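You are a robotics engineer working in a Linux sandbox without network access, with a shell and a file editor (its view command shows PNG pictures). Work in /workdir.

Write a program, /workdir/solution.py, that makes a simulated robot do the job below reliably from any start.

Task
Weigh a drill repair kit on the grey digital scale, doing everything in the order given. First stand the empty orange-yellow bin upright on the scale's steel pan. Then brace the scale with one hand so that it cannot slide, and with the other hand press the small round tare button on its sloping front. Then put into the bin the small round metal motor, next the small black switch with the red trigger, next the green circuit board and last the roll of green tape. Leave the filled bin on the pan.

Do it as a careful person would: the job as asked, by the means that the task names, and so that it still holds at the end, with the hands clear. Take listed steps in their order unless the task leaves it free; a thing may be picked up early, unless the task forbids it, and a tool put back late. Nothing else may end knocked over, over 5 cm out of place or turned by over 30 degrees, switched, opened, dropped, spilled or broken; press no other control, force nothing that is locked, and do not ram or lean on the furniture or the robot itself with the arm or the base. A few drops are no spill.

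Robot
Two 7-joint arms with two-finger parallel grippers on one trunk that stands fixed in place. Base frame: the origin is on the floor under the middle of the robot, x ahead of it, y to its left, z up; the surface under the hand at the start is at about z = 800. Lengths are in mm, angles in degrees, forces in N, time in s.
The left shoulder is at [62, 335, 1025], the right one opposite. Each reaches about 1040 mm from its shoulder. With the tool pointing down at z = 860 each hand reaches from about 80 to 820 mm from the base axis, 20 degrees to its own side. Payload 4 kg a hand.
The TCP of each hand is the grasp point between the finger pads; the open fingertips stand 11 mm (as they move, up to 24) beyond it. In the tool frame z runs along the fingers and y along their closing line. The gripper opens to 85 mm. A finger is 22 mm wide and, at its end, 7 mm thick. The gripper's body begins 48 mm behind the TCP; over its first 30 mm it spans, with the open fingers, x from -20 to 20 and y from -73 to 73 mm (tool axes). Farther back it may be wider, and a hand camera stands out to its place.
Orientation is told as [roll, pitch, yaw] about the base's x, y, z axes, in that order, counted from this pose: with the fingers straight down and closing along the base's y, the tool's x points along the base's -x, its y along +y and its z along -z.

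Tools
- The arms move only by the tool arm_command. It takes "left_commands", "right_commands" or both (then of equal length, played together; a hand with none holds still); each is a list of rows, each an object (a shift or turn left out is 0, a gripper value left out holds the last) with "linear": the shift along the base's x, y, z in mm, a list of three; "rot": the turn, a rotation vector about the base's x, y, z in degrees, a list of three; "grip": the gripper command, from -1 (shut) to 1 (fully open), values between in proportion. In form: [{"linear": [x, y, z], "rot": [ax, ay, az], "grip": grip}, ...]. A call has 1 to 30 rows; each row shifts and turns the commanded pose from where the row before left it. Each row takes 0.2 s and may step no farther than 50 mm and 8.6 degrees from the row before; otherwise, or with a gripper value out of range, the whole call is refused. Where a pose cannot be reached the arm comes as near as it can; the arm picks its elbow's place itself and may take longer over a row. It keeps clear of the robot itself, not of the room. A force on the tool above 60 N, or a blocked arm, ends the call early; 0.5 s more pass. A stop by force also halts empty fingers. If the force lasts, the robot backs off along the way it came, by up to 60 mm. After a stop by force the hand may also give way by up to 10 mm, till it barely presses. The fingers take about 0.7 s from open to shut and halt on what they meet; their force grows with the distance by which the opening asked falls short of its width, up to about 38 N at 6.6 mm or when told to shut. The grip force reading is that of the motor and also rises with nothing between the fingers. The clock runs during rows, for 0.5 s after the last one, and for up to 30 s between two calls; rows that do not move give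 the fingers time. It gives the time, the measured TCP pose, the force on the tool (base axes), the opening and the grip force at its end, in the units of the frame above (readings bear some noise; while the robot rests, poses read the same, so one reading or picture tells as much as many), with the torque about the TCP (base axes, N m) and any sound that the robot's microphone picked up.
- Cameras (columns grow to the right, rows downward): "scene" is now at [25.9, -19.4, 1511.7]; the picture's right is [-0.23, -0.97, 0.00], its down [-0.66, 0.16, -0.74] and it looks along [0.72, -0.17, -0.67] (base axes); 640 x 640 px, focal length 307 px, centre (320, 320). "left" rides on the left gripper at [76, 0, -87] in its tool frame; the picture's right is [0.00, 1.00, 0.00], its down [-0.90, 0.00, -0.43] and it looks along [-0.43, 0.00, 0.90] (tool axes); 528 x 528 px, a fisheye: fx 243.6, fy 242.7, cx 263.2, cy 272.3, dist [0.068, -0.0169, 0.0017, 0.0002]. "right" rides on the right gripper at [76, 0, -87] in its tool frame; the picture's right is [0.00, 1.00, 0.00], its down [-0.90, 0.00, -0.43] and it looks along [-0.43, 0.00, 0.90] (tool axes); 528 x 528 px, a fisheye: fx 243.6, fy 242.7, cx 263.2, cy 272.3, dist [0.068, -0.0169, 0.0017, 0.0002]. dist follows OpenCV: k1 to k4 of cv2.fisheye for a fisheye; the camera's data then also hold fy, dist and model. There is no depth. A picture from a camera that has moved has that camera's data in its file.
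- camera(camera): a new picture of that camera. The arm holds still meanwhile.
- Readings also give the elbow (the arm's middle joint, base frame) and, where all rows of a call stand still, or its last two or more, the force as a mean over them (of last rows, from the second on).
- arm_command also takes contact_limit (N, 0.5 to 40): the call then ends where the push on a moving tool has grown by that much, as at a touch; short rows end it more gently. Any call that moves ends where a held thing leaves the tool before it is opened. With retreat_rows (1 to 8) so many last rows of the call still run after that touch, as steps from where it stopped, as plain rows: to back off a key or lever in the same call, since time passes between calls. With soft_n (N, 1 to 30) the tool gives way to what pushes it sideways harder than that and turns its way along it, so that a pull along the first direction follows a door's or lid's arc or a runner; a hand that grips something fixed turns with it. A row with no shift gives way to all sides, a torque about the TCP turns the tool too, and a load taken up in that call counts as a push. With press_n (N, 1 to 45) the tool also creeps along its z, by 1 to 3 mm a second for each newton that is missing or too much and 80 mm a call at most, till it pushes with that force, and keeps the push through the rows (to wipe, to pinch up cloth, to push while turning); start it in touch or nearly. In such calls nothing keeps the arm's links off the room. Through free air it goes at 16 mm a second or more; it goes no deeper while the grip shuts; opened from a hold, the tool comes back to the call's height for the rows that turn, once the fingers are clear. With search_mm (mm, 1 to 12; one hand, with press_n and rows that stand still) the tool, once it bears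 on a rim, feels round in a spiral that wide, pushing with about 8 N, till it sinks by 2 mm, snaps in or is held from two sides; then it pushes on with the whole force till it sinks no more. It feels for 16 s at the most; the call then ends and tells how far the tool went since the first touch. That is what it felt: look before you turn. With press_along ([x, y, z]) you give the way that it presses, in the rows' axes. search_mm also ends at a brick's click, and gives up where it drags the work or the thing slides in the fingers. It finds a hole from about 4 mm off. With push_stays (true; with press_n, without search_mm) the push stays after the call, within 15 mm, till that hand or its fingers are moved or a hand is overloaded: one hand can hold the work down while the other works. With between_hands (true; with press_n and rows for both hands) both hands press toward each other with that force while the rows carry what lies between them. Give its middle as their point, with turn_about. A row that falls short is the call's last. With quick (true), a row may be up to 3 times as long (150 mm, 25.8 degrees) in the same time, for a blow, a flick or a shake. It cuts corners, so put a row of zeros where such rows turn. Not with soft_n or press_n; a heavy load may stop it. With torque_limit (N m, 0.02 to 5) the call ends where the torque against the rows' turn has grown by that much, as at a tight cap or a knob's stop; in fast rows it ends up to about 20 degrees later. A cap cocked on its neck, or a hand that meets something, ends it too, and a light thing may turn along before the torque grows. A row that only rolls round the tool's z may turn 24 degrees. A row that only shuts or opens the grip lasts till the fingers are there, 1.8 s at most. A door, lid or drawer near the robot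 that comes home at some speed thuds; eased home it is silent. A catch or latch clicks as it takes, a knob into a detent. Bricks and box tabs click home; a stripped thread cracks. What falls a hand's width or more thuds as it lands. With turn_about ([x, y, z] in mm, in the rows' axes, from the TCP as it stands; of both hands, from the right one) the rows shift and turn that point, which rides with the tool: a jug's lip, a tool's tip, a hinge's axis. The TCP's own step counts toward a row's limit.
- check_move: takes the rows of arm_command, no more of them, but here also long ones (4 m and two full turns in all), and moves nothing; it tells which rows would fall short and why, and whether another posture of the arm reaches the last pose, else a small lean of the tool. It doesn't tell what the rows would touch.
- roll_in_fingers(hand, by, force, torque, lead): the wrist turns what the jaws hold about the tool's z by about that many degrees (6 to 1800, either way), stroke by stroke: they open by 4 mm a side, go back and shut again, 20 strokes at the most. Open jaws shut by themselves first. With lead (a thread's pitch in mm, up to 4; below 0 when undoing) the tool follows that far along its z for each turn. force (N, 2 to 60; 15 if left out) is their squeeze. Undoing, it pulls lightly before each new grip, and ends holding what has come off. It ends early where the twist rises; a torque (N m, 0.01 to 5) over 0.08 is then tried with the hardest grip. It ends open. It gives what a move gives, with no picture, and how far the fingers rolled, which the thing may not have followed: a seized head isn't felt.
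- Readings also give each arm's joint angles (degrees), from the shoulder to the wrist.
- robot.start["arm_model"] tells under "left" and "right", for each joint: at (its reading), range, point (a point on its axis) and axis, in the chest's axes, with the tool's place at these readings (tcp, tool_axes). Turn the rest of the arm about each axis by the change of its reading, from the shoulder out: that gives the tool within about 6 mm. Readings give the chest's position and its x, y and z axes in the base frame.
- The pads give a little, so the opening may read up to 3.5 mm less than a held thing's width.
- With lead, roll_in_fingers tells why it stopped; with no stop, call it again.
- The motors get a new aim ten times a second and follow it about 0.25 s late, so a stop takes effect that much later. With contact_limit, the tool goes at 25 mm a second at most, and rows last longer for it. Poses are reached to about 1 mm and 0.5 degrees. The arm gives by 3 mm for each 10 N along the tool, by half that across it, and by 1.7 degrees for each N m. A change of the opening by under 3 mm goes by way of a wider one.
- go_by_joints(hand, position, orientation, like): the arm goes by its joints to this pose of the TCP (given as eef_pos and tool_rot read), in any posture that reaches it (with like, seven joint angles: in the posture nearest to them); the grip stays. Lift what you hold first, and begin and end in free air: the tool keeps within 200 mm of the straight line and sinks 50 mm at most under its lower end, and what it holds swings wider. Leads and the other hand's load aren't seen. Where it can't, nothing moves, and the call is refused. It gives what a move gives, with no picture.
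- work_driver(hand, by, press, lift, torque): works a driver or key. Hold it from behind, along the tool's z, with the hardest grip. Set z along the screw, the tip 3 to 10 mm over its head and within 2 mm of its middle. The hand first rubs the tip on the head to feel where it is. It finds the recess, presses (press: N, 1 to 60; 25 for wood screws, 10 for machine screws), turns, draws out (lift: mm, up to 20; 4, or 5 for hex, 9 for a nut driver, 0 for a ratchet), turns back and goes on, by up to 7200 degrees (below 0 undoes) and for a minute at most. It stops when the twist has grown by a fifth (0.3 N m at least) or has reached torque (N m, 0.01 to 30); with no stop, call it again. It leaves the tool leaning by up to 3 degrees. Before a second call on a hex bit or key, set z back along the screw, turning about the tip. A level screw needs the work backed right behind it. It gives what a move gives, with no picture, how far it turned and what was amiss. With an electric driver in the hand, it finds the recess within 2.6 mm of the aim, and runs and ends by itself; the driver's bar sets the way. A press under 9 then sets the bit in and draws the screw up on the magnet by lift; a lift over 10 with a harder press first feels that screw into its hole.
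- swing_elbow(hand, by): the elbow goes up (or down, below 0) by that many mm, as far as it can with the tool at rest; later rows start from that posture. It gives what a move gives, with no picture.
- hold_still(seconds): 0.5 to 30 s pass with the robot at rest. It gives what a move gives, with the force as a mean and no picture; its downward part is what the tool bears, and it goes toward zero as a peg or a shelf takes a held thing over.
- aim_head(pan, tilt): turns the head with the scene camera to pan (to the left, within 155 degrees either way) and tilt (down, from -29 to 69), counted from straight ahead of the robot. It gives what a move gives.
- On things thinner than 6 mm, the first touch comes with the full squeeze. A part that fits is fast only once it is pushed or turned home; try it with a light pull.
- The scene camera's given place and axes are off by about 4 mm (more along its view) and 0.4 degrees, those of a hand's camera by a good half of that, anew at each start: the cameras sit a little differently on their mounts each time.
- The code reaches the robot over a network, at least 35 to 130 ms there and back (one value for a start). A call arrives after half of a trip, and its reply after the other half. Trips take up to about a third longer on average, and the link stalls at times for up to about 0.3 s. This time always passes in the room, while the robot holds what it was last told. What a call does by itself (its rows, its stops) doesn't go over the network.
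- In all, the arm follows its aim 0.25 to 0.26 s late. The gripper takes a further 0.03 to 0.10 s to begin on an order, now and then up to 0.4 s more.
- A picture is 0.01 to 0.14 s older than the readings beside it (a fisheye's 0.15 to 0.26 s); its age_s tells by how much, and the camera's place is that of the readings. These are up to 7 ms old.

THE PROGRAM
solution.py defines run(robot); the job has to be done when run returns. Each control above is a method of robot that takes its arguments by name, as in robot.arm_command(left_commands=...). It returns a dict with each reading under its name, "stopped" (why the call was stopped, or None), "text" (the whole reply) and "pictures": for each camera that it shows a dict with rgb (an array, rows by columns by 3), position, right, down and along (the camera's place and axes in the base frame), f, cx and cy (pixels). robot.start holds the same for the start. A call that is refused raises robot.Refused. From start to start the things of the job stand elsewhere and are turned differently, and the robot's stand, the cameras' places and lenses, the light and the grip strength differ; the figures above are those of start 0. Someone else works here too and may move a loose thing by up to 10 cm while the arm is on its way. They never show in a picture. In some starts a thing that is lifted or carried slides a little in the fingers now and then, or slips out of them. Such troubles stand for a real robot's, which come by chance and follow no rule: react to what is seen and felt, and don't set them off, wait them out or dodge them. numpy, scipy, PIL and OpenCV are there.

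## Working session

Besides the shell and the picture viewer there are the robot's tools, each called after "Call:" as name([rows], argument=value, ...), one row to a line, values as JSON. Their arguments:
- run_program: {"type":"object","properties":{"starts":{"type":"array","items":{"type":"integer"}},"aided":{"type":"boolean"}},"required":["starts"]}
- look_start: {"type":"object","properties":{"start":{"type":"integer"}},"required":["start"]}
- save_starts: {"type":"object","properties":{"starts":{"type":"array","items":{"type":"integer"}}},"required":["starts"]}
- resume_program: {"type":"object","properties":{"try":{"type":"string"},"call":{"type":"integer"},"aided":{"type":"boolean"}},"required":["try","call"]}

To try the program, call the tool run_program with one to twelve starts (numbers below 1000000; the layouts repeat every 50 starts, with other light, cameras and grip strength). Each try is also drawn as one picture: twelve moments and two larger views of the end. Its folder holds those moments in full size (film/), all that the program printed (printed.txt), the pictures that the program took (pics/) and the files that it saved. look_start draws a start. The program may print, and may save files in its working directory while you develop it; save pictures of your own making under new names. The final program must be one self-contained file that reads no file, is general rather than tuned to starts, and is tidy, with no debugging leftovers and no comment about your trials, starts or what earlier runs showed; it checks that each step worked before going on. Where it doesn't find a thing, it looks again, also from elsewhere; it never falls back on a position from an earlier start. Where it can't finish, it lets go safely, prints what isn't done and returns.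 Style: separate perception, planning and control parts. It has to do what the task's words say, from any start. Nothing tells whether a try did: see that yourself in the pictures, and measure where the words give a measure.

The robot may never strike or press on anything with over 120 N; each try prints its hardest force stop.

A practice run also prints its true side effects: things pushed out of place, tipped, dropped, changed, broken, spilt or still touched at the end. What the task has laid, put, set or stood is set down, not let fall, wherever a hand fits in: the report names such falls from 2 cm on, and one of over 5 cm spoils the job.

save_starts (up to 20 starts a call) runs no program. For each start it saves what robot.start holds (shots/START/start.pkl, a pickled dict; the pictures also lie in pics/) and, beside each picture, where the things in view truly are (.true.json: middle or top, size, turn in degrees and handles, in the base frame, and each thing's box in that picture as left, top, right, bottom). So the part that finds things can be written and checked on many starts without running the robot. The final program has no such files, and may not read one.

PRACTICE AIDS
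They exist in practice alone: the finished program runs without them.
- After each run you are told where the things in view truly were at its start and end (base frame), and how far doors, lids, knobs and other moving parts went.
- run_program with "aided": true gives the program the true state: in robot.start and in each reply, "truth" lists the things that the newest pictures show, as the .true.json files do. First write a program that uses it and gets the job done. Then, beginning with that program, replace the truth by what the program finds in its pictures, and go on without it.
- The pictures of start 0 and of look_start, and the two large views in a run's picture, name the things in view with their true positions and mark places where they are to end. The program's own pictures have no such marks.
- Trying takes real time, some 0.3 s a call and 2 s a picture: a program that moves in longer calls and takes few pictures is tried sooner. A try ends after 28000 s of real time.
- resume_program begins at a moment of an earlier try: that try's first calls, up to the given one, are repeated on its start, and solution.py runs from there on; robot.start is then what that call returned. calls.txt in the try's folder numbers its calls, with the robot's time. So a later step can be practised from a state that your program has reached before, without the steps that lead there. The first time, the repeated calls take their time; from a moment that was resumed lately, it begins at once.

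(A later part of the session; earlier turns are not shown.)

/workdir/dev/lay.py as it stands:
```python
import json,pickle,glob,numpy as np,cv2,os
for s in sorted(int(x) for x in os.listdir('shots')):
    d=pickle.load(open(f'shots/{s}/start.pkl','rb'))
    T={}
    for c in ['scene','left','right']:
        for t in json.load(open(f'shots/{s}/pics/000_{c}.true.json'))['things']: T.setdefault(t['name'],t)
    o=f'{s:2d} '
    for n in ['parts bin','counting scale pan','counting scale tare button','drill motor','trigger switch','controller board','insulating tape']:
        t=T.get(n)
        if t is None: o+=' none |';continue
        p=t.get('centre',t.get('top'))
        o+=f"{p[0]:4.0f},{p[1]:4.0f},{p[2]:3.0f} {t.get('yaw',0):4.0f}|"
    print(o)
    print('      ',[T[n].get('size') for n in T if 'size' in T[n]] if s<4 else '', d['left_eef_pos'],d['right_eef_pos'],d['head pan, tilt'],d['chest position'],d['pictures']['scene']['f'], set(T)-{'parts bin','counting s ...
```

View /workdir/dev/m0.png

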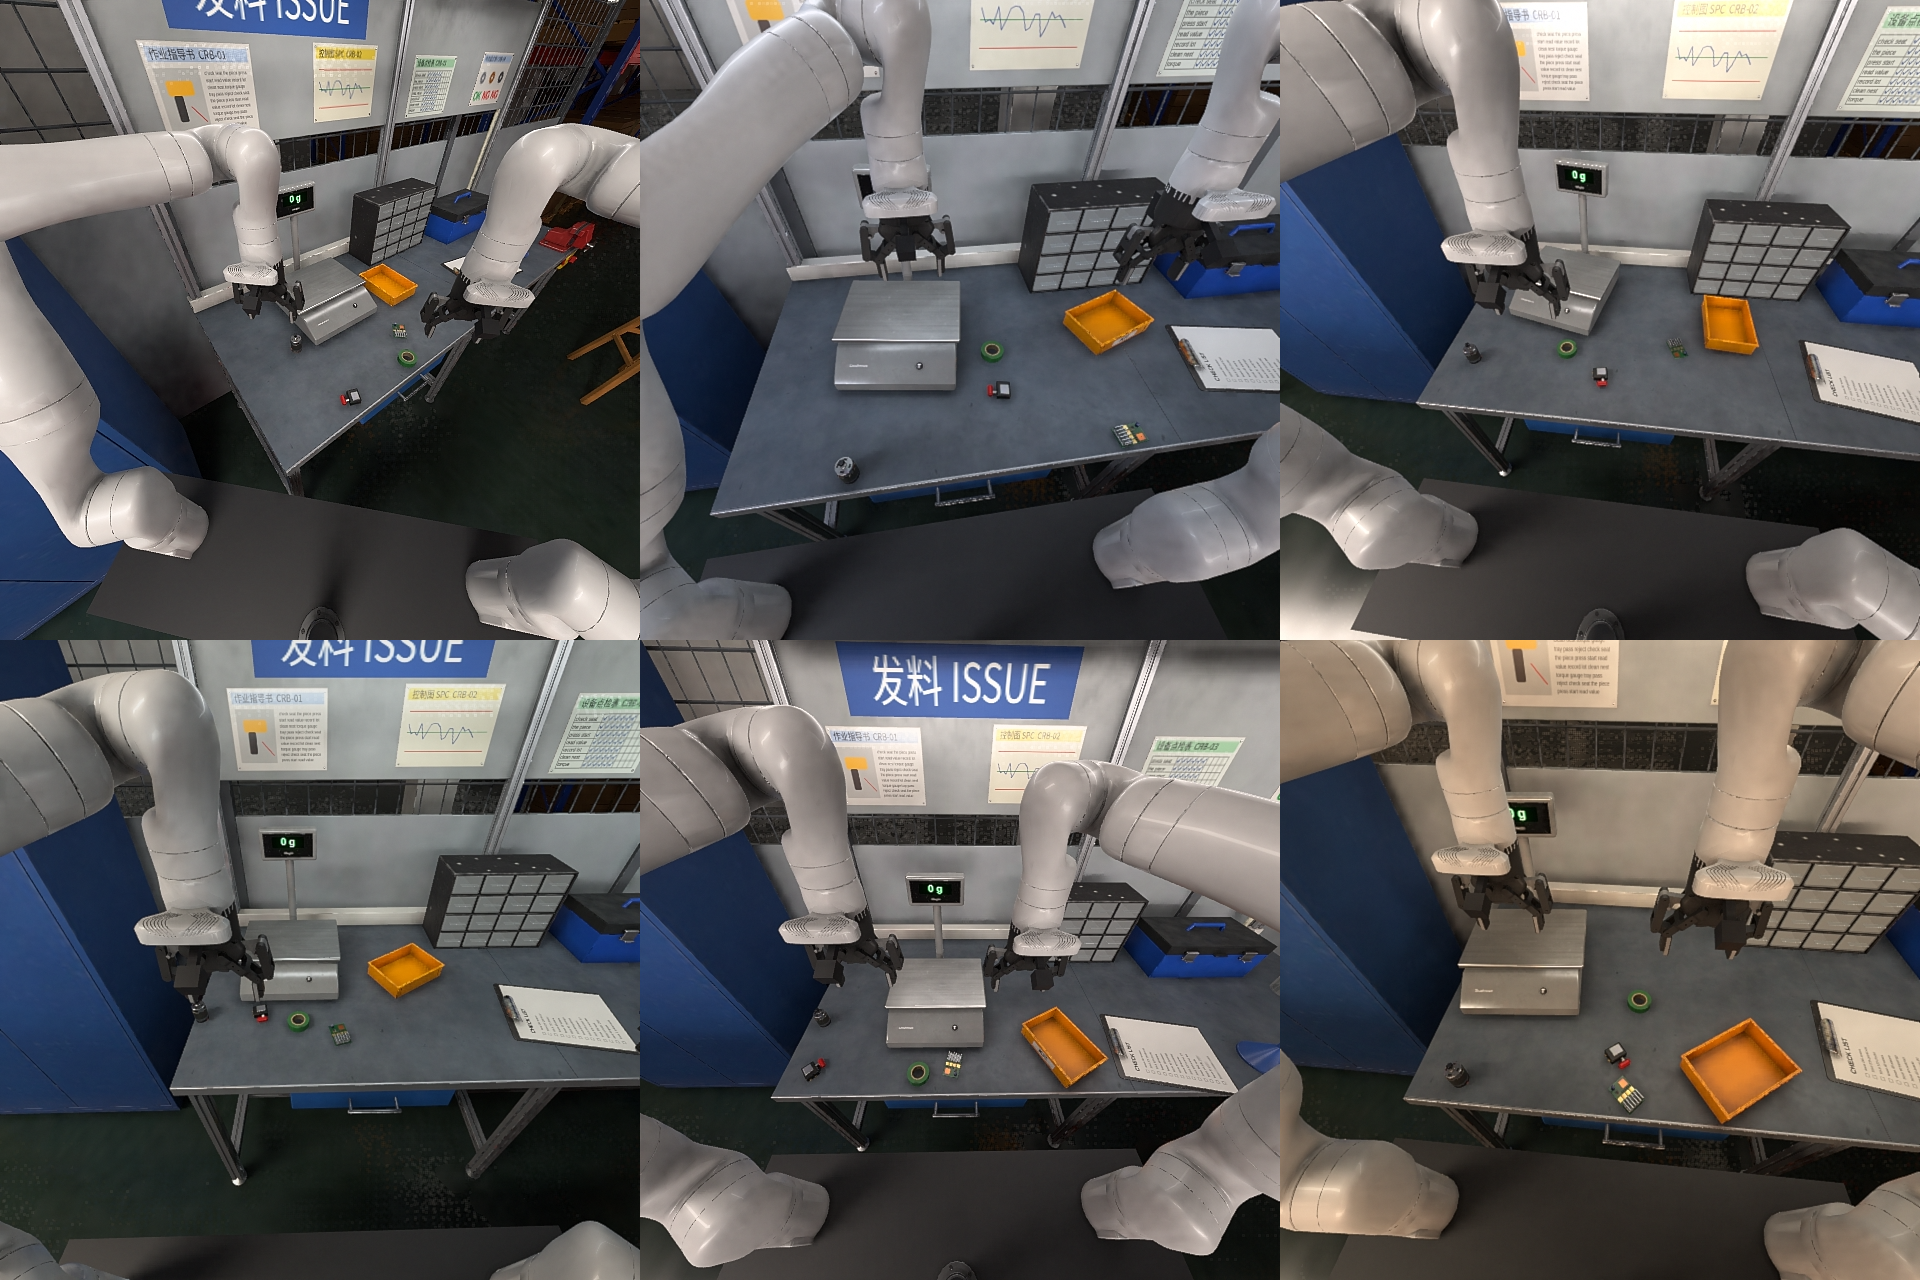

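View /workdir/dev/m1.png

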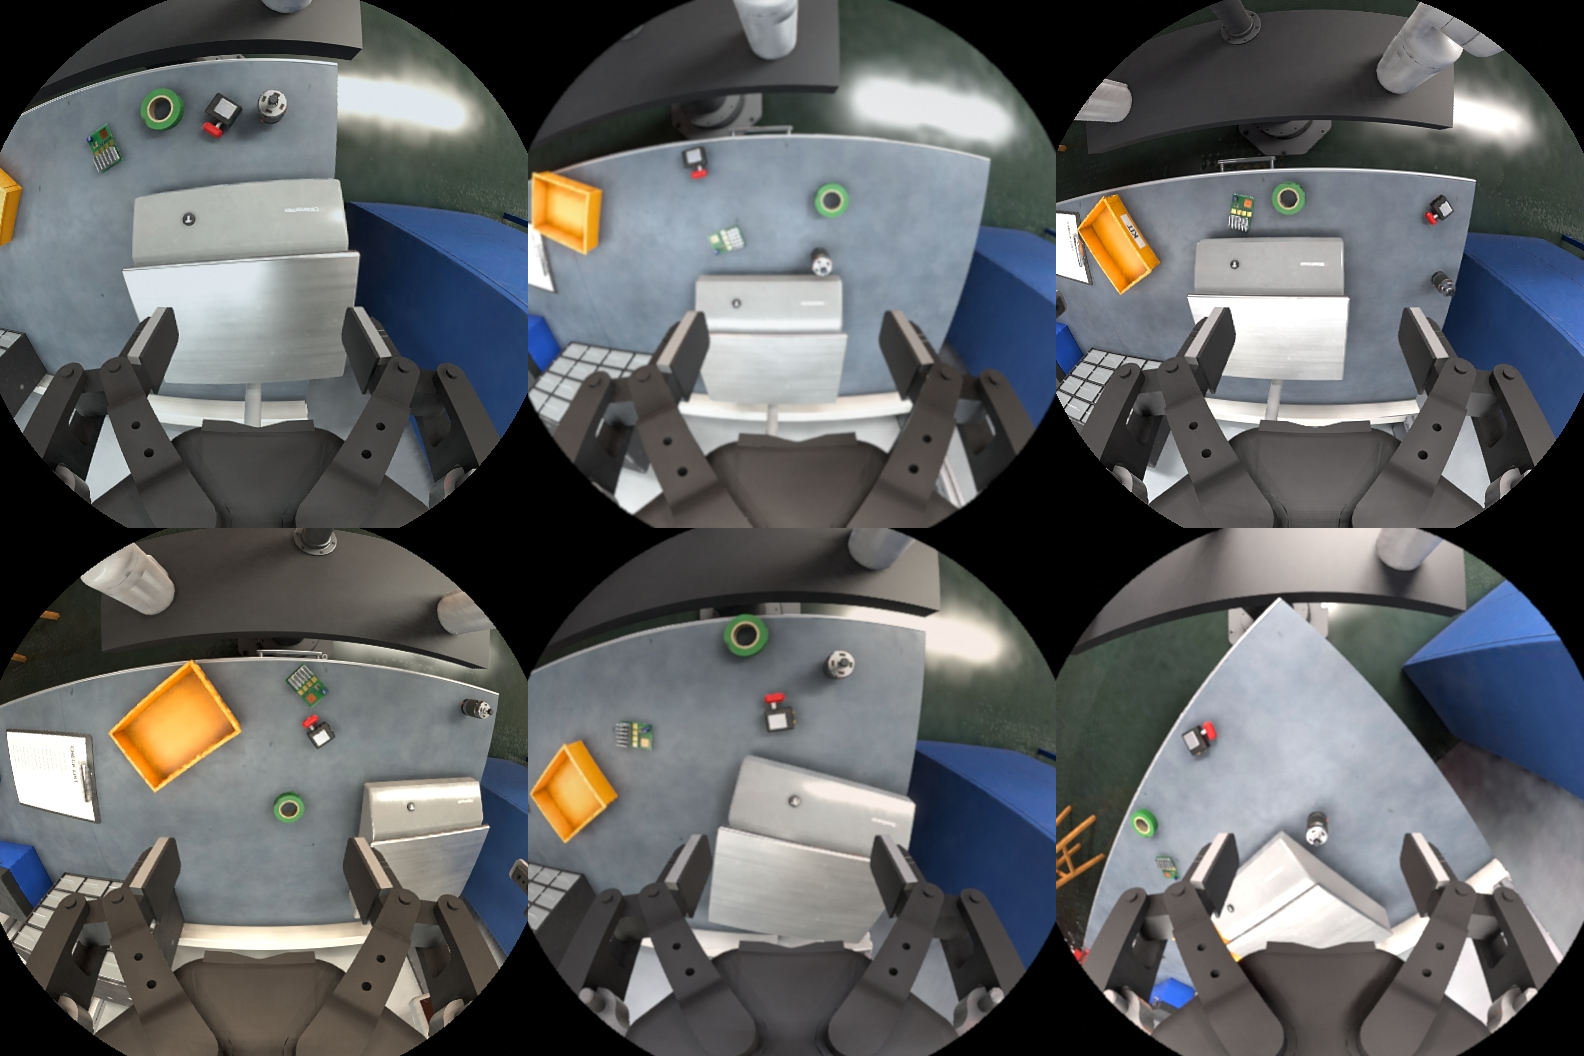

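Call:
save_starts(starts=[30,31,32,33,34,35,36,37,38,39,40,41,42,43,44,45,46,47,48,49])

```text
shots/30: start.pkl, pics/000_scene.true.json, pics/000_right.true.json, pics/000_left.true.json
shots/31: start.pkl, pics/000_scene.true.json, pics/000_right.true.json, pics/000_left.true.json
shots/32: start.pkl, pics/000_scene.true.json, pics/000_right.true.json, pics/000_left.true.json
shots/33: start.pkl, pics/000_scene.true.json, pics/000_right.true.json, pics/000_left.true.json
shots/34: start.pkl, pics/000_scene.true.json, pics/000_right.true.json, pics/000_left.true.json
shots/35: start.pkl, pics/000_scene.true.json, pics/000_right.true.json, pics/000_left.true.json
shots/36: start.pkl, pics/000_scene.true.json, pics/000_right.true.json, pics/000_left.true.json
shots/37: start.pkl, pics/000_scene.true.json, pics/000_right.true.json, pics/000_left.true.json
shots/38: start.pkl, pics/000_scene.true.json, pics/000_right.true.json, pics/000_left.true.json
shots/39: start.pkl, pics/000_scene.true.json, pics/000_right.true.json, pics/000_left.true.json
shots/40: start.pkl, pics/000_scene.true.json, pics/000_right.true.json, pics/000_left.true.json
shots/41: start.pkl, pics/000_scene.true.json, pics/000_right.true.json, pics/000_left.true.json
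shots/42: start.pkl, pics/000_scene.true.json, pics/000_right.true.json, pics/000_left.true.json
shots/43: start.pkl, pics/000_scene.true.json, pics/000_right.true.json, pics/000_left.true.json
shots/44: start.pkl, pics/000_scene.true.json, pics/000_right.true.json, pics/000_left.true.json
shots/45: start.pkl, pics/000_scene.true.json, pics/000_right.true.json, pics/000_left.true.json
shots/46: start.pkl, pics/000_scene.true.json, pics/000_right.true.json, pics/000_left.true.json
shots/47: start.pkl, pics/000_scene.true.json, pics/000_right.true.json, pics/000_left.true.json
shots/48: start.pkl, pics/000_scene.true.json, pics/000_right.true.json, pics/000_left.true.json
shots/49: start.pkl, pics/000_scene.true.json, pics/000_right.true.json, pics/000_left.true.json
```

```bash
cd /workdir; python3 dev/lay.py | tail -40 | awk 'NR%2==1'; python3 dev/lay.py | awk 'NR%2==0' | tail -20 | cut -c1-90;  python3 - <<'E'
import pickle,numpy as np
for s in (0,1,2,14,24,33):
    d=pickle.load(open(f'/workdir/shots/{s}/start.pkl','rb'))
    print(s,d['left_joint angles'],d['right_joint angles'],d['left_elbow'],d['right_elbow'])
    for c in ('left','right'):
        p=d['pictures'][c]; print('   ',np.round(p['position']-d[c+'_eef_pos'],1),p['along'],p['f'],p['fy'],p['cx'],p['cy'],p['dist'])
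E
```

```text
30  659,-409,825 -154| 750, -58,905  -90| 586,-118,864    0| 621, 215,828  -21| 519, 123,809   -4| 335,-292,809   20| 421,-137,809 -127|
31  461,-306,825  -51| 825,  62,905  -98| 654,  27,864    0| 425, 353,828   77| 390,  88,809  -90| 474,  69,809  -67| 486, 190,809  -13|
32  527,-465,825   50| 774, -14,905  -95| 606, -59,864    0| 484, 324,828   91| 268,   9,809   44| 344,-346,809 -122| 477,-142,809  157|
33  528,-314,825 -107| 934,  30,905  -85| 776, -43,864    0| 687, 299,828 -141| 459,  13,809 -102| 648,-148,809 -169| 631,  77,809   91|
34  525,-366,825  113| 739, -42,905  -99| 568, -77,864    0| 352, 331,828   -9| 246, 335,809 -156| 358,-139,809   34| 357, 223,809   -3|
35  592,-393,825  169| 700, 102,905  -90| 536,  42,864    0| 366, 158,828  160| 393, 232,809 -163| 350,-126,809  149| 402,  35,809 -164|
36  672,-356,825  -60| 858,  62,905  -94| 691,  14,864    0| 414, 194,828 -177| 480, 321,809  121| 502,-354,809  156| 420, -50,809   62|
37  658,-401,825 -130| 853,  22,905  -88| 691, -43,864    0| 436, 415,828   51| 577, 312,809 -155| 524,-210,809   95| 571, 167,809  113|
38  451,-237,825   54| 800, 185,905  -90| 636, 125,864    0| 679, 389,828 -107| 448, 363,809 -111| 430,  81,809   95| 536, -24,809   87|
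39  506,-274,825    7| 750, 217,905  -90| 586, 157,864    0| 473, 189,828   93| 335, 349,809  151| 300,-179,809  -82| 407,  -6,809 -123|
40  609,-326,825  165| 732, 162,905  -95| 564, 117,864    0| 453, 266,828   71| 457, 419,809  -71| 254, 186,809  128| 367,-140,809  -80|
41  973, -26,825  -60| 795, 236,905  -45| 722,  78,864    0| 445,  20,828  -41| 513,  46,809  -63| 707,-128,809   -1| 639,  37,809  -57|
42  489,-295,825  -63| 738,  94,905  -87| 578,  25,864    0| 443, 152,828  -19| 471, 285,809  -98| 370, -80,809 -167| 437,  44,809    1|
43  557,-330,825  -45| 867,  77,905  -96| 698,  33,864    0| 600, 347,828  110| 371, 136,809  166| 371,-224,809  -29| 514, -83,809 -151|
44  595,-180,825  167| 700, 125,905  -90| 536,  65,864    0| 322, 247,828 -179| 444, 163,809 -127| 369,-143,809 -164| 412,   4,809  -30|
45  536,-212,825   21| 760, 334,905  -84| 603, 258,864    0| 294, 398,829 -114| 457, 251,809  -48| 438, 152,809 -102| 452, 337,809 -113|
46  964, -85,825  -52| 711, 279,905  -45| 638, 121,864    0| 346, 101,828   26| 417, 139,809   35| 656,-115,809   87| 562,  11,809  168|
47  545,-397,825 -101| 630, 176,905 -104| 457, 157,864    0| 336, 193,828   58| 285, 115,809    5| 464,-144,809   76| 327, -11,809   -7|
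48  553,-242,825   99| 758, 166,905 -104| 585, 148,864    0| 561, 437,828   62| 427, 400,809 -128| 377,-295,809   17| 458, 116,809   56|
49  431,-257,825  -88| 656, 150,905  -90| 492,  90,864    0| 278, 395,828   27| 371, 290,809 -153| 411, -75,809  -47| 311,  84,809  160|
        [454.1, 72.0, 1066.0] [442.8, -315.5, 1111.1] [-11.0, 39.9] [-0.0, -0.1, 1024.8] 2
        [412.0, 204.7, 1098.9] [439.3, -135.6, 1112.2] [-1.9, 46.7] [-0.1, 0.1, 1025.0] 32
        [444.9, 116.2, 1136.2] [369.3, -274.6, 1195.6] [-11.9, 48.9] [0.1, -0.1, 1025.0] 3
        [358.0, 115.1, 1178.6] [334.4, -172.1, 1178.6] [-8.8, 42.4] [0.0, -0.0, 1025.0] 30
        [338.6, 163.4, 1174.0] [408.5, -211.3, 1126.1] [-0.4, 45.9] [-0.2, -0.1, 1024.8] 3
        [416.4, 195.4, 1124.4] [418.2, -191.2, 1101.8] [-2.8, 44.7] [0.0, -0.0, 1024.8] 28
        [364.3, 93.9, 1174.3] [295.2, -589.5, 1195.8] [-7.3, 40.5] [0.1, -0.0, 1024.9] 249
        [355.1, 123.9, 1174.9] [429.6, -164.5, 1095.2] [-2.6, 47.5] [0.0, 0.2, 1024.8] 239
        [432.0, 329.6, 1132.2] [450.8, -90.9, 1122.7] [0.3, 45.9] [-0.0, -0.2, 1024.7] 284
        [413.7, 201.0, 1151.8] [349.7, -138.6, 1171.8] [4.7, 44.9] [0.1, 0.1, 1024.8] 327.
        [394.4, 236.6, 1183.6] [425.1, -175.6, 1141.8] [3.3, 45.9] [0.1, -0.3, 1024.9] 263
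        [404.3, 218.9, 1161.1] [346.7, -145.3, 1162.2] [17.0, 43.9] [0.0, 0.1, 1024.7] 296
        [424.2, 177.4, 1125.7] [414.0, -200.6, 1088.4] [-2.0, 43.4] [-0.0, 0.0, 1024.9] 28
        [415.4, 196.9, 1151.7] [406.8, -214.1, 1090.1] [-4.0, 42.4] [-0.1, -0.1, 1024.7] 2
        [343.3, 154.0, 1194.2] [441.9, -127.1, 1125.3] [7.1, 47.4] [0.0, 0.2, 1024.8] 244.
        [328.5, 321.6, 1189.6] [376.2, -12.7, 1066.2] [13.9, 48.5] [0.0, 0.1, 1024.8] 313.
        [326.2, 187.2, 1190.6] [354.9, -123.5, 1174.8] [12.2, 46.7] [-0.0, 0.2, 1024.9] 30
        [436.4, 144.3, 1087.5] [408.0, -211.9, 1111.4] [3.4, 45.8] [0.2, -0.1, 1024.6] 301
        [455.4, 296.6, 1090.9] [445.3, -114.1, 1093.0] [6.3, 49.1] [0.0, 0.0, 1024.8] 259.
        [435.3, 325.7, 1094.8] [447.2, -106.9, 1127.7] [4.7, 46.0] [-0.0, 0.1, 1024.7] 296
0 [24.6, 37.3, -15.3, 41.6, 9.4, 101.9, 145.1] [116.5, -34.8, 74.9, 85.7, 34.3, 102.0, 143.4] [293.8, 231.9, 1356.9] [174.9, -535.5, 1372.9]
    [-75.3   0.5  87. ] [ 4.296e-01  2.000e-04 -9.031e-01] 243.6 242.7 263.2 272.3 [ 0.068  -0.0169  0.0017  0.0002]
    [-76.    1.   87.8] [ 4.306e-01  4.000e-04 -9.026e-01] 243.6 242.7 263.2 272.3 [ 0.068  -0.0169  0.0017  0.0002]
1 [3.2, 4.5, -12.8, 80.0, 1.0, 95.6, 164.2] [32.0, 3.7, -0.2, 77.2, 0.0, 99.0, 147.8] [93.5, 333.6, 1443.4] [87.1, -317.9, 1446.3]
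    [-75.3   0.5  87. ] [ 0.4303 -0.0013 -0.9026] 243.6 242.7 263.2 272.3 [ 0.068  -0.0169  0.0017  0.0002]
    [-76.2   0.7  87.7] [ 0.43   -0.0011 -0.9028] 243.6 242.7 263.2 272.3 [ 0.068  -0.0169  0.0017  0.0002]
2 [92.4, -13.6, 67.9, 90.3, 12.7, 94.8, 156.1] [40.6, 14.2, -0.8, 72.0, 0.2, 93.8, 138.6] [76.4, 425.1, 1434.1] [141.8, -265.7, 1435.7]
    [-76.5  -0.5  87.1] [ 4.307e-01  4.000e-04 -9.025e-01] 243.6 242.7 263.2 272.3 [ 0.068  -0.0169  0.0017  0.0002]
    [-75.2  -1.   88.1] [ 4.307e-01  1.000e-04 -9.025e-01] 243.6 242.7 263.2 272.3 [ 0.068  -0.0169  0.0017  0.0002]
14 [-98.0, -21.7, -65.8, 82.1, -20.5, 106.1, -152.1] [26.0, 5.4, 51.4, 88.5, -4.2, 88.1, -154.6] [74.8, 170.2, 1413.3] [101.9, -316.4, 1442.5]
    [-75.7   0.9  86.6] [ 4.319e-01 -2.000e-04 -9.019e-01] 243.6 242.7 263.2 272.3 [ 0.068  -0.0169  0.0017  0.0002]
    [-77.    0.   88.1] [ 4.318e-01  1.000e-04 -9.020e-01] 243.6 242.7 263.2 272.3 [ 0.068  -0.0169  0.0017  0.0002]
24 [-20.2, 18.4, -58.8, 81.9, 15.7, 88.4, 142.2] [-31.2, 23.3, -77.1, 82.3, 22.7, 92.0, 136.1] [174.2, 384.8, 1429.6] [190.3, -422.8, 1416.2]
    [-76.2   0.8  87.1] [ 0.4309  0.002  -0.9024] 243.6 242.7 263.2 272.3 [ 0.068  -0.0169  0.0017  0.0002]
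    [-76.9  -0.1  87.8] [ 0.4308  0.0016 -0.9025] 243.6 242.7 263.2 272.3 [ 0.068  -0.0169  0.0017  0.0002]
33 [31.5, 7.9, -5.0, 73.6, 0.7, 98.5, 143.7] [25.1, 0.8, -4.6, 81.4, 0.1, 97.7, 150.3] [111.4, 303.6, 1441.1] [67.1, -330.6, 1445.4]
    [-75.7  -0.6  86.9] [ 0.4311  0.0013 -0.9023] 243.6 242.7 263.2 272.3 [ 0.068  -0.0169  0.0017  0.0002]
    [-75.   -0.4  87.7] [ 0.4314  0.0018 -0.9022] 243.6 242.7 263.2 272.3 [ 0.068  -0.0169  0.0017  0.0002]
```

```bash
cd /workdir; cat > dev/base.py <<'E'
import numpy as np, cv2, time, pickle
from scipy.spatial.transform import Rotation as Rot
R0 = np.diag([-1.0, 1.0, -1.0])
def toolR(heading, tilt):
    h, t = np.radians([heading, tilt])
    f = np.array([np.cos(h), np.sin(h), 0.0]); up = np.array([0, 0, 1.0])
    x = f*np.cos(t) + up*np.sin(t); z = f*np.sin(t) - up*np.cos(t)
    return np.column_stack([x, np.cross(z, x), z])
def rpy(R): return [float(v) for v in Rot.from_matrix(R @ R0.T).as_euler('xyz', degrees=True)]
class B:
    def __init__(s, robot): s.r = robot; s.st = robot.start
    def pose(s, h): return np.array(s.st[h+'_eef_pos']), Rot.from_euler('xyz', s.st[h+'_tool_rot'], degrees=True).as_matrix() @ R0
    def log(s, h, tag=''):
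        st = s.st
        print(tag, h, 't', st['clock'], st[h+'_eef_pos'], st[h+'_tool_rot'], 'F', st[h+'_ft_force'], 'T', st[h+'_torque'], 'op', st[h+'_opening'], st[h+'_grip_force'], 'q', st[h+'_joint angles'], 'stop', st['stopped'], list(st.get('pictures') or []))
    def rows(s, h, p, R=None, step=40, grip=None):
        p0, Ra = s.pose(h); d = np.array(p, float) - p0
        rv = np.zeros(3) if R is None else Rot.from_matrix(R @ Ra.T).as_rotvec(degrees=True)
        n = int(max(1, np.ceil(np.linalg.norm(d)/step), np.ceil(np.linalg.norm(rv)/8)))
        row = {'linear': (d/n).tolist(), 'rot': (rv/n).tolist()}
        if grip is not None: row['grip'] = grip
        return [row]*n
    def move(s, h, p, R=None, step=40, grip=None, **kw):
        rows = s.rows(h, p, R, step, grip)
        for i in range(0, len(rows), 30):
            s.st = s.r.arm_command(**{h+'_commands': rows[i:i+30]}, **kw)
        s.log(h, 'move')
    def grip(s, h, g):
        s.st = s.r.arm_command(**{h+'_commands': [{'grip': g}]}); s.log(h, 'grip')
    def joints(s, h, p, R, like=None):
        kw = {} if like is None else {'like': like}
        s.st = s.r.go_by_joints(hand=h, position=[float(v) for v in p], orientation=rpy(R), **kw); s.log(h, 'joints')
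    def look(s, c):
        r = s.r.camera(camera=c); return r
    def campose(s, target, dist, heading, tilt):
        R = toolR(heading, tilt)
        d = R @ np.array([-0.26, 0, 0.966])
        return np.array(target) - dist*d - R @ np.array([76, 0, -87.]), R
E
cat dev/base.py > solution.py; cat >> solution.py <<'E'
def run(robot):
    b = B(robot)
    print(robot.start['truth'] if 'truth' in robot.start else None)
    b.joints('left', [450, 300, 1150], toolR(0, 20), [0, 10, 0, 80, 0, 80, 0])
    print(b.st['text']); print(b.st.keys())
    b.joints('right', [450, -350, 1150], toolR(0, 20), [0, 10, 0, 80, 0, 80, 0])
    r = b.look('scene'); print(r['text'], r.keys())
    b.look('left'); b.look('right')
    t=time.time()
    print(robot.check_move(left_commands=[{'linear':[600,0,-200]}])['text'], time.time()-t)
    r=robot.check_move(left_commands=[{'linear':[50,0,-20]}]); print(r)
    # parts
    for h, tgt in (('left', [459,219,809]), ('left',[336,-3,840]), ('right',[415,-97,809]), ('right',[311,-214,809]), ('right',[396,-364,825])):
        az = np.degrees(np.arctan2(tgt[1]-(335 if h=='left' else -335), tgt[0]-62))
        for hd, tl in ((az, 15), (az+(90 if h=='right' else -90), -15)):
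            p, R = b.campose(tgt, 190 if tgt[1]>-300 else 250, hd, tl)
            b.move(h, p, R); b.look(h)
        b.move(h, [450, 300 if h=='left' else -350, 1100], toolR(0, 20))
    print(b.st['text'])
    b.move('left', [620, -10, 1020], toolR(-7, 25)); b.look('left')
    b.move('left', [520, -20, 960], toolR(-7, 45)); b.look('left')
    b.move('left', [520, 250, 1000], toolR(-60, 30))
    b.move('left', [570, 210, 880], toolR(-80, 55)); b.look('left')
    b.move('left', [570, 230, 1050], toolR(-60, 40))
    b.move('left', [690, 150, 1080], toolR(-60, 80)); b.look('left')
    b.move('left', [600, 0, 1130], toolR(-7, 90)); b.look('left'); b.look('scene')
E
```

```text
(no output)
```

Call:
run_program(starts=[0], aided=true)

```text
start 0: the program ran to its end; ended at 80 s after 45 calls; force stops 0; side effects: none; picture: runs/004_start0/film.png
truly, at the start (base frame, mm): parts bin middle [396.0, -364.0, 825.0], turned -12.0 degrees; counting scale pan top [712.0, -36.0, 905.0], turned -97.0 degrees; counting scale middle [692.0, -33.0, 1010.0], turned -97.0 degrees; counting scale tare button middle [542.0, -74.0, 864.0], slid to -0.0 (shut 0.0, open 2.0); drill motor middle [336.0, -3.0, 828.0], turned 72.0 degrees; trigger switch middle [459.0, 219.0, 809.0], turned 153.0 degrees; controller board middle [311.0, -214.0, 809.0], turned 5.0 degrees; insulating tape middle [415.0, -97.0, 809.0], turned 81.0 degrees; motor pinion middle [336.0, -3.0, 872.0], slid to 0.0 (shut 0.0, open 6.0); switch trigger middle [428.0, 231.0, 809.0], slid to -0.0 (shut 0.0, open 7.0)
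truly, at the end (base frame, mm): parts bin middle [396.0, -364.0, 825.0], turned -12.0 degrees; counting scale pan top [712.0, -36.0, 905.0], turned -97.0 degrees; counting scale middle [692.0, -33.0, 1010.0], turned -97.0 degrees; counting scale tare button middle [542.0, -74.0, 864.0], slid to -0.0 (shut 0.0, open 2.0); drill motor middle [336.0, -3.0, 828.0], turned 72.0 degrees; trigger switch middle [459.0, 219.0, 809.0], turned 153.0 degrees; controller board middle [311.0, -214.0, 809.0], turned 5.0 degrees; insulating tape middle [415.0, -97.0, 809.0], turned 81.0 degrees; motor pinion middle [336.0, -3.0, 872.0], slid to 0.0 (shut 0.0, open 6.0); switch trigger middle [428.0, 231.0, 809.0], slid to -0.0 (shut 0.0, open 7.0); top left small parts cabinet drawer middle [885.0, -455.0, 1048.0], slid to 0.0 (shut 0.0, open 125.0)
truly, parts that move: counting scale tare button slides from 0 (shut) to 2 (open) mm: -0 at the start, -0 to -0 on the way, -0 at the end; motor pinion slides from 0 (shut) to 6 (open) mm: 0 at the start, 0 to 0 on the way, 0 at the end; switch trigger slides from 0 (shut) to 7 (open) mm: -0 at the start, -0 to -0 on the way, -0 at the end; crib counter first drawer slides from 0 (shut) to 320 (open) mm: 0 at the start, 0 to 0 on the way, 0 at the end; top left small parts cabinet drawer slides from 0 (shut) to 125 (open) mm: 0 at the start, 0 to 0 on the way, 0 at the end
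 t 57.0 [346.0, -359.8, 972.3] [-0.1, 15.1, 175.1] F [-0.1, -0.3, 0.9] T [-0.01, -0.05, 0.0] op 85.3 0.0 q [-35.0, -8.0, -24.2, 130.1, -7.2, 42.4, 10.4] stop None []
move right t 60.0 [398.1, -334.4, 977.3] [0.2, -15.1, -94.8] F [-0.8, 0.0, 1.0] T [0.02, 0.02, 0.0] op 85.3 0.1 q [-17.0, 14.6, -35.9, 108.6, 24.4, 67.6, 55.7] stop None []
move right t 63.1 [450.4, -350.1, 1099.7] [-0.5, 20.0, 179.8] F [-1.1, -0.2, -0.5] T [0.03, 0.03, 0.0] op 85.3 0.1 q [-29.4, -2.9, -23.0, 102.6, -4.2, 60.3, 7.5] stop None []
clock: 63.1
left_eef_pos: [450.6, 299.4, 1100.5]
left_tool_rot: [-0.2, 20.4, 179.9]
left_ft_force: [-0.3, 0.1, 0.8]
left_torque: [-0.01, -0.05, 0.01]
left_opening: 85.0
left_grip_force: 0.1
left_joint angles: [-10.0, -3.1, -15.0, 102.9, 1.3, 59.8, -5.5]
left_elbow: [35.8, 331.0, 1446.0]
right_eef_pos: [450.4, -350.1, 1099.7]
right_tool_rot: [-0.5, 20.0, 179.8]
right_ft_force: [-1.1, -0.2, -0.5]
right_torque: [0.03, 0.03, 0.0]
right_opening: 85.3
right_grip_force: 0.1
right_joint angles: [-29.4, -2.9, -23.0, 102.6, -4.2, 60.3, 7.5]
right_elbow: [36.8, -325.3, 1446.7]
right joints allow a turn about the tool's z of: [180.0, -170.0]
chest position: [0.0, 0.0, 1024.7]
chest axes: [[1.0, 0.0, 0.0001], [0.0, 1.0, 0.0], [-0.0001, 0.0, 1.0]]
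head pan, tilt: [-13.3, 42.4]
move left t 65.7 [619.6, -9.3, 1021.1] [-0.1, 24.6, 173.3] F [0.3, 0.0, 0.7] T [0.0, 0.01, -0.04] op 85.0 0.1 q [25.1, 35.8, -22.2, 68.8, 31.0, 59.6, -46.1] stop None []
move left t 67.6 [519.4, -20.2, 958.9] [-0.1, 45.2, 172.5] F [-0.8, -0.7, 0.4] T [-0.01, -0.01, -0.03] op 85.0 0.2 q [69.7, 26.8, 23.1, 110.6, 63.7, 22.2, -100.4] stop None []
move left t 71.1 [519.5, 251.2, 1000.2] [-0.2, 30.2, 120.1] F [-0.6, 1.2, 0.2] T [-0.02, 0.0, -0.02] op 85.0 0.2 q [-58.1, 43.5, -85.2, 103.6, 30.7, 49.4, 28.5] stop None []
move left t 72.6 [571.7, 209.0, 878.9] [0.3, 54.9, 100.0] F [0.1, -0.2, 0.6] T [0.0, 0.02, 0.04] op 85.0 0.1 q [-53.4, 82.9, -84.7, 96.6, 38.6, 45.4, 58.9] stop None []
move left t 74.2 [569.4, 230.4, 1050.7] [0.4, 39.8, 120.5] F [-0.3, -0.3, 0.1] T [-0.02, -0.03, 0.01] op 85.0 0.1 q [-56.2, 48.2, -88.5, 95.4, 29.1, 49.5, 30.6] stop None []
move left t 76.0 [690.1, 149.7, 1080.7] [-2.7, 80.0, 117.2] F [-0.5, 1.5, 0.3] T [-0.01, -0.02, -0.01] op 85.0 0.1 q [-48.1, 79.0, -94.0, 94.6, 34.2, 18.2, 45.8] stop None []
move left t 79.5 [599.1, -1.0, 1128.2] [81.7, 89.8, -105.1] F [0.0, 0.0, -0.9] T [-0.02, 0.02, 0.0] op 85.0 0.1 q [18.5, 39.2, -48.1, 117.0, -44.5, -87.9, 43.0] stop None []
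```

```bash
cd /workdir/runs/004_start0; ls . pics; sed -n 2,200p printed.txt | cut -c1-420 | head -75; cat calls.txt | head -8 | cut -c1-200
```

```text
.:
calls.txt
film
film.png
pics
printed.txt
solution.py

pics:
000_left.json
000_left.png
000_right.json
000_right.png
000_scene.json
000_scene.png
005_scene.json
005_scene.png
006_left.json
006_left.png
007_right.json
007_right.png
011_left.json
011_left.png
014_left.json
014_left.png
018_left.json
018_left.png
020_left.json
020_left.png
024_right.json
024_right.png
027_right.json
027_right.png
031_right.json
031_right.png
033_right.json
033_right.png
037_right.json
037_right.png
039_right.json
039_right.png
043_left.json
043_left.png
045_left.json
045_left.png
049_left.json
049_left.png
052_left.json
052_left.png
055_left.json
055_left.png
056_scene.json
056_scene.png
joints left t 8.4 [449.9, 299.8, 1149.9] [0.0, 20.0, -180.0] F [0.9, 0.4, 0.3] T [-0.01, 0.0, 0.01] op 85.0 0.0 q [4.3, -3.9, -1.3, 94.6, 1.9, 69.4, -6.0] stop None []
clock: 8.4
left_eef_pos: [449.9, 299.8, 1149.9]
left_tool_rot: [0.0, 20.0, -180.0]
left_ft_force: [0.9, 0.4, 0.3]
left_torque: [-0.01, 0.0, 0.01]
left_opening: 85.0
left_grip_force: 0.0
left_joint angles: [4.3, -3.9, -1.3, 94.6, 1.9, 69.4, -6.0]
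left_elbow: [34.7, 337.9, 1444.3]
right_eef_pos: [417.1, -348.9, 1133.4]
right_tool_rot: [0.0, -0.1, -0.1]
right_ft_force: [0.3, -0.5, -0.1]
right_torque: [-0.06, -0.02, 0.03]
right_opening: 85.3
right_grip_force: 0.0
right_joint angles: [116.4, -34.8, 74.9, 85.8, 34.3, 102.0, 143.4]
right_elbow: [174.9, -535.5, 1372.9]
chest position: [0.1, 0.0, 1024.7]
chest axes: [[1.0, 0.0, 0.0], [0.0, 1.0, 0.0], [0.0, 0.0, 1.0]]
head pan, tilt: [-13.3, 42.4]
dict_keys(['stopped', 'text', 'clock', 'left_eef_pos', 'left_tool_rot', 'left_ft_force', 'left_torque', 'left_opening', 'left_grip_force', 'left_joint angles', 'left_elbow', 'right_eef_pos', 'right_tool_rot', 'right_ft_force', 'right_torque', 'right_opening', 'right_grip_force', 'right_joint angles', 'right_elbow', 'chest position', 'chest axes', 'head pan, tilt', 'truth', 'pictures'])
joints right t 16.0 [449.6, -350.1, 1149.9] [0.0, 20.2, -179.8] F [-0.2, 0.0, 0.3] T [-0.01, 0.01, -0.02] op 85.3 0.1 q [-7.3, -4.1, -2.6, 94.9, -2.0, 69.1, 5.2] stop None []
taken dict_keys(['stopped', 'text', 'taken', 'truth', 'pictures'])
left hand would fall short: row 1 (row 1: joint 4 at its end (1 is at the shoulder); short by 216.0 mm and 0.0 degrees; no clear posture reaches the last pose from here) 0.48650169372558594
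{'stopped': None, 'text': 'every row is in reach', 'every row is in reach': '', 'truth': [{'name': 'parts bin', 'centre': [396.0, -364.0, 825.0], 'size': [200.0, 140.0, 50.0], 'yaw': -12.0, 'tilt': 0, 'foot_top_z': [800.0, 850.0]}, {'name': 'counting scale pan', 'top': [712.0, -36.0, 905.0], 'size': [296.0, 220.0], 'yaw': -97.0}, {'name': 'counting scale', 'centre': [692.0, -33.0, 1010.0], 'size': [320.0, 360.0, 420.
move left t 18.4 [408.5, 233.9, 895.1] [-0.1, 14.8, 163.5] F [-0.7, 0.2, -0.3] T [-0.01, 0.01, -0.01] op 85.0 0.1 q [9.7, 11.6, -6.1, 129.1, 2.6, 24.6, -1.3] stop None []
move left t 21.6 [460.1, 219.6, 909.1] [0.1, -14.9, 73.9] F [-0.1, 0.9, 0.7] T [-0.05, -0.04, 0.01] op 85.0 0.1 q [9.4, 27.3, -23.6, 103.3, 29.4, 59.2, 58.1] stop None []
move left t 25.0 [450.3, 298.8, 1100.4] [0.2, 20.1, -179.8] F [0.0, 0.1, 0.8] T [-0.08, 0.01, 0.02] op 85.0 0.1 q [-4.8, -3.0, -10.0, 102.8, 1.4, 60.2, -6.0] stop None []
move left t 27.5 [303.7, 36.0, 925.9] [-0.1, 14.9, 128.7] F [0.1, 0.4, 0.0] T [-0.03, 0.0, 0.01] op 85.0 0.1 q [22.9, 12.3, -31.5, 122.3, 12.8, 32.8, -11.7] stop None []
move left t 30.6 [336.6, -2.8, 940.5] [-0.1, -15.1, 39.1] F [-1.0, -0.6, -0.2] T [0.01, -0.02, -0.03] op 85.0 0.0 q [31.7, 31.2, -43.8, 97.0, 37.7, 70.1, 52.2] stop None []
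move left t 35.0 [450.6, 299.4, 1100.5] [-0.1, 20.4, -180.0] F [-0.3, -0.4, -0.7] T [-0.01, 0.03, -0.01] op 85.0 0.0 q [-10.0, -3.1, -15.0, 102.9, 1.3, 59.8, -5.6] stop None []
move right t 38.1 [374.1, -125.3, 895.6] [0.0, 15.0, -146.4] F [-0.7, -0.1, 0.3] T [0.01, -0.01, 0.0] op 85.3 0.1 q [13.5, 14.3, -22.9, 126.6, 13.7, 25.7, -13.0] stop None []
move right t 41.3 [415.3, -97.2, 908.3] [-0.2, -15.3, -55.6] F [0.0, 0.1, 0.7] T [-0.01, 0.01, 0.02] op 85.3 0.1 q [18.5, 31.6, -37.5, 101.3, 37.4, 63.9, 51.6] stop None []
move right t 45.4 [450.0, -350.9, 1101.9] [0.0, 20.0, 179.8] F [-0.5, 0.3, 1.2] T [0.02, 0.02, -0.04] op 85.3 0.0 q [-19.2, -3.1, -13.8, 102.5, -2.8, 60.6, 6.1] stop None []
move right t 47.6 [279.2, -245.2, 909.6] [0.2, 15.4, -155.8] F [-0.4, -0.4, -0.6] T [0.0, 0.05, 0.01] op 85.3 0.0 q [-18.8, -8.6, -32.3, 145.0, -15.4, 27.9, 23.1] stop None []
move right t 51.5 [310.5, -213.8, 909.4] [0.1, -15.0, -64.2] F [-0.4, 0.5, -0.4] T [-0.01, 0.01, -0.01] op 85.3 0.0 q [1.9, 15.2, -46.4, 126.1, 31.5, 53.6, 46.7] stop None []
move right t 55.3 [450.3, -351.0, 1099.1] [-0.2, 19.9, 179.9] F [0.4, 0.1, -0.5] T [-0.04, -0.05, 0.02] op 85.3 0.1 q [-29.4, -2.9, -23.0, 102.7, -4.0, 60.2, 7.5] stop None []
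move right t 57.0 [346.0, -359.8, 972.3] [-0.1, 15.1, 175.1] F [-0.1, -0.3, 0.9] T [-0.01, -0.05, 0.0] op 85.3 0.0 q [-35.0, -8.0, -24.2, 130.1, -7.2, 42.4, 10.4] stop None []
move right t 60.0 [398.1, -334.4, 977.3] [0.2, -15.1, -94.8] F [-0.8, 0.0, 1.0] T [0.02, 0.02, 0.0] op 85.3 0.1 q [-17.0, 14.6, -35.9, 108.6, 24.4, 67.6, 55.7] stop None []
move right t 63.1 [450.4, -350.1, 1099.7] [-0.5, 20.0, 179.8] F [-1.1, -0.2, -0.5] T [0.03, 0.03, 0.0] op 85.3 0.1 q [-29.4, -2.9, -23.0, 102.6, -4.2, 60.3, 7.5] stop None []
clock: 63.1
left_eef_pos: [450.6, 299.4, 1100.5]
left_tool_rot: [-0.2, 20.4, 179.9]
left_ft_force: [-0.3, 0.1, 0.8]
left_torque: [-0.01, -0.05, 0.01]
left_opening: 85.0
left_grip_force: 0.1
left_joint angles: [-10.0, -3.1, -15.0, 102.9, 1.3, 59.8, -5.5]
left_elbow: [35.8, 331.0, 1446.0]
right_eef_pos: [450.4, -350.1, 1099.7]
right_tool_rot: [-0.5, 20.0, 179.8]
right_ft_force: [-1.1, -0.2, -0.5]
right_torque: [0.03, 0.03, 0.0]
right_opening: 85.3
right_grip_force: 0.1
right_joint angles: [-29.4, -2.9, -23.0, 102.6, -4.2, 60.3, 7.5]
right_elbow: [36.8, -325.3, 1446.7]
right joints allow a turn about the tool's z of: [180.0, -170.0]
chest position: [0.0, 0.0, 1024.7]
chest axes: [[1.0, 0.0, 0.0001], [0.0, 1.0, 0.0], [-0.0001, 0.0, 1.0]]
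head pan, tilt: [-13.3, 42.4]
move left t 65.7 [619.6, -9.3, 1021.1] [-0.1, 24.6, 173.3] F [0.3, 0.0, 0.7] T [0.0, 0.01, -0.04] op 85.0 0.1 q [25.1, 35.8, -22.2, 68.8, 31.0, 59.6, -46.1] stop None []
move left t 67.6 [519.4, -20.2, 958.9] [-0.1, 45.2, 172.5] F [-0.8, -0.7, 0.4] T [-0.01, -0.01, -0.03] op 85.0 0.2 q [69.7, 26.8, 23.1, 110.6, 63.7, 22.2, -100.4] stop None []
move left t 71.1 [519.5, 251.2, 1000.2] [-0.2, 30.2, 120.1] F [-0.6, 1.2, 0.2] T [-0.02, 0.0, -0.02] op 85.0 0.2 q [-58.1, 43.5, -85.2, 103.6, 30.7, 49.4, 28.5] stop None []
move left t 72.6 [571.7, 209.0, 878.9] [0.3, 54.9, 100.0] F [0.1, -0.2, 0.6] T [0.0, 0.02, 0.04] op 85.0 0.1 q [-53.4, 82.9, -84.7, 96.6, 38.6, 45.4, 58.9] stop None []
move left t 74.2 [569.4, 230.4, 1050.7] [0.4, 39.8, 120.5] F [-0.3, -0.3, 0.1] T [-0.02, -0.03, 0.01] op 85.0 0.1 q [-56.2, 48.2, -88.5, 95.4, 29.1, 49.5, 30.6] stop None []
move left t 76.0 [690.1, 149.7, 1080.7] [-2.7, 80.0, 117.2] F [-0.5, 1.5, 0.3] T [-0.01, -0.02, -0.01] op 85.0 0.1 q [-48.1, 79.0, -94.0, 94.6, 34.2, 18.2, 45.8] stop None []
move left t 79.5 [599.1, -1.0, 1128.2] [81.7, 89.8, -105.1] F [0.0, 0.0, -0.9] T [-0.02, 0.02, 0.0] op 85.0 0.1 q [18.5, 39.2, -48.1, 117.0, -44.5, -87.9, 43.0] stop None []
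1 8.4 s go_by_joints
2 16.0 s go_by_joints
3 16.1 s camera
4 16.2 s camera
5 16.3 s camera
6 16.4 s check_move
7 16.4 s check_move
8 18.4 s arm_command
```

```bash
cd /workdir/runs/004_start0/pics; python3 - <<'E'
import cv2,numpy as np
def g(n): return cv2.resize(cv2.imread(n+'.png'),(528,528))
ims=[g(n) for n in ['011_left','014_left','018_left','020_left','024_right','027_right','031_right','033_right']]
ims=[cv2.resize(i[110:330,154:374],(440,440),interpolation=cv2.INTER_CUBIC) for i in ims]
cv2.imwrite('/workdir/dev/m0.png',np.vstack([np.hstack(ims[:4]),np.hstack(ims[4:])]))
ims=[g(n) for n in ['037_right','043_left','045_left','049_left','052_left','055_left','005_scene','006_left','056_scene']]
cv2.imwrite('/workdir/dev/m1.png',np.vstack([np.hstack(ims[:3]),np.hstack(ims[3:6]),np.hstack(ims[6:])]))
E
```

```text
(no output)
```

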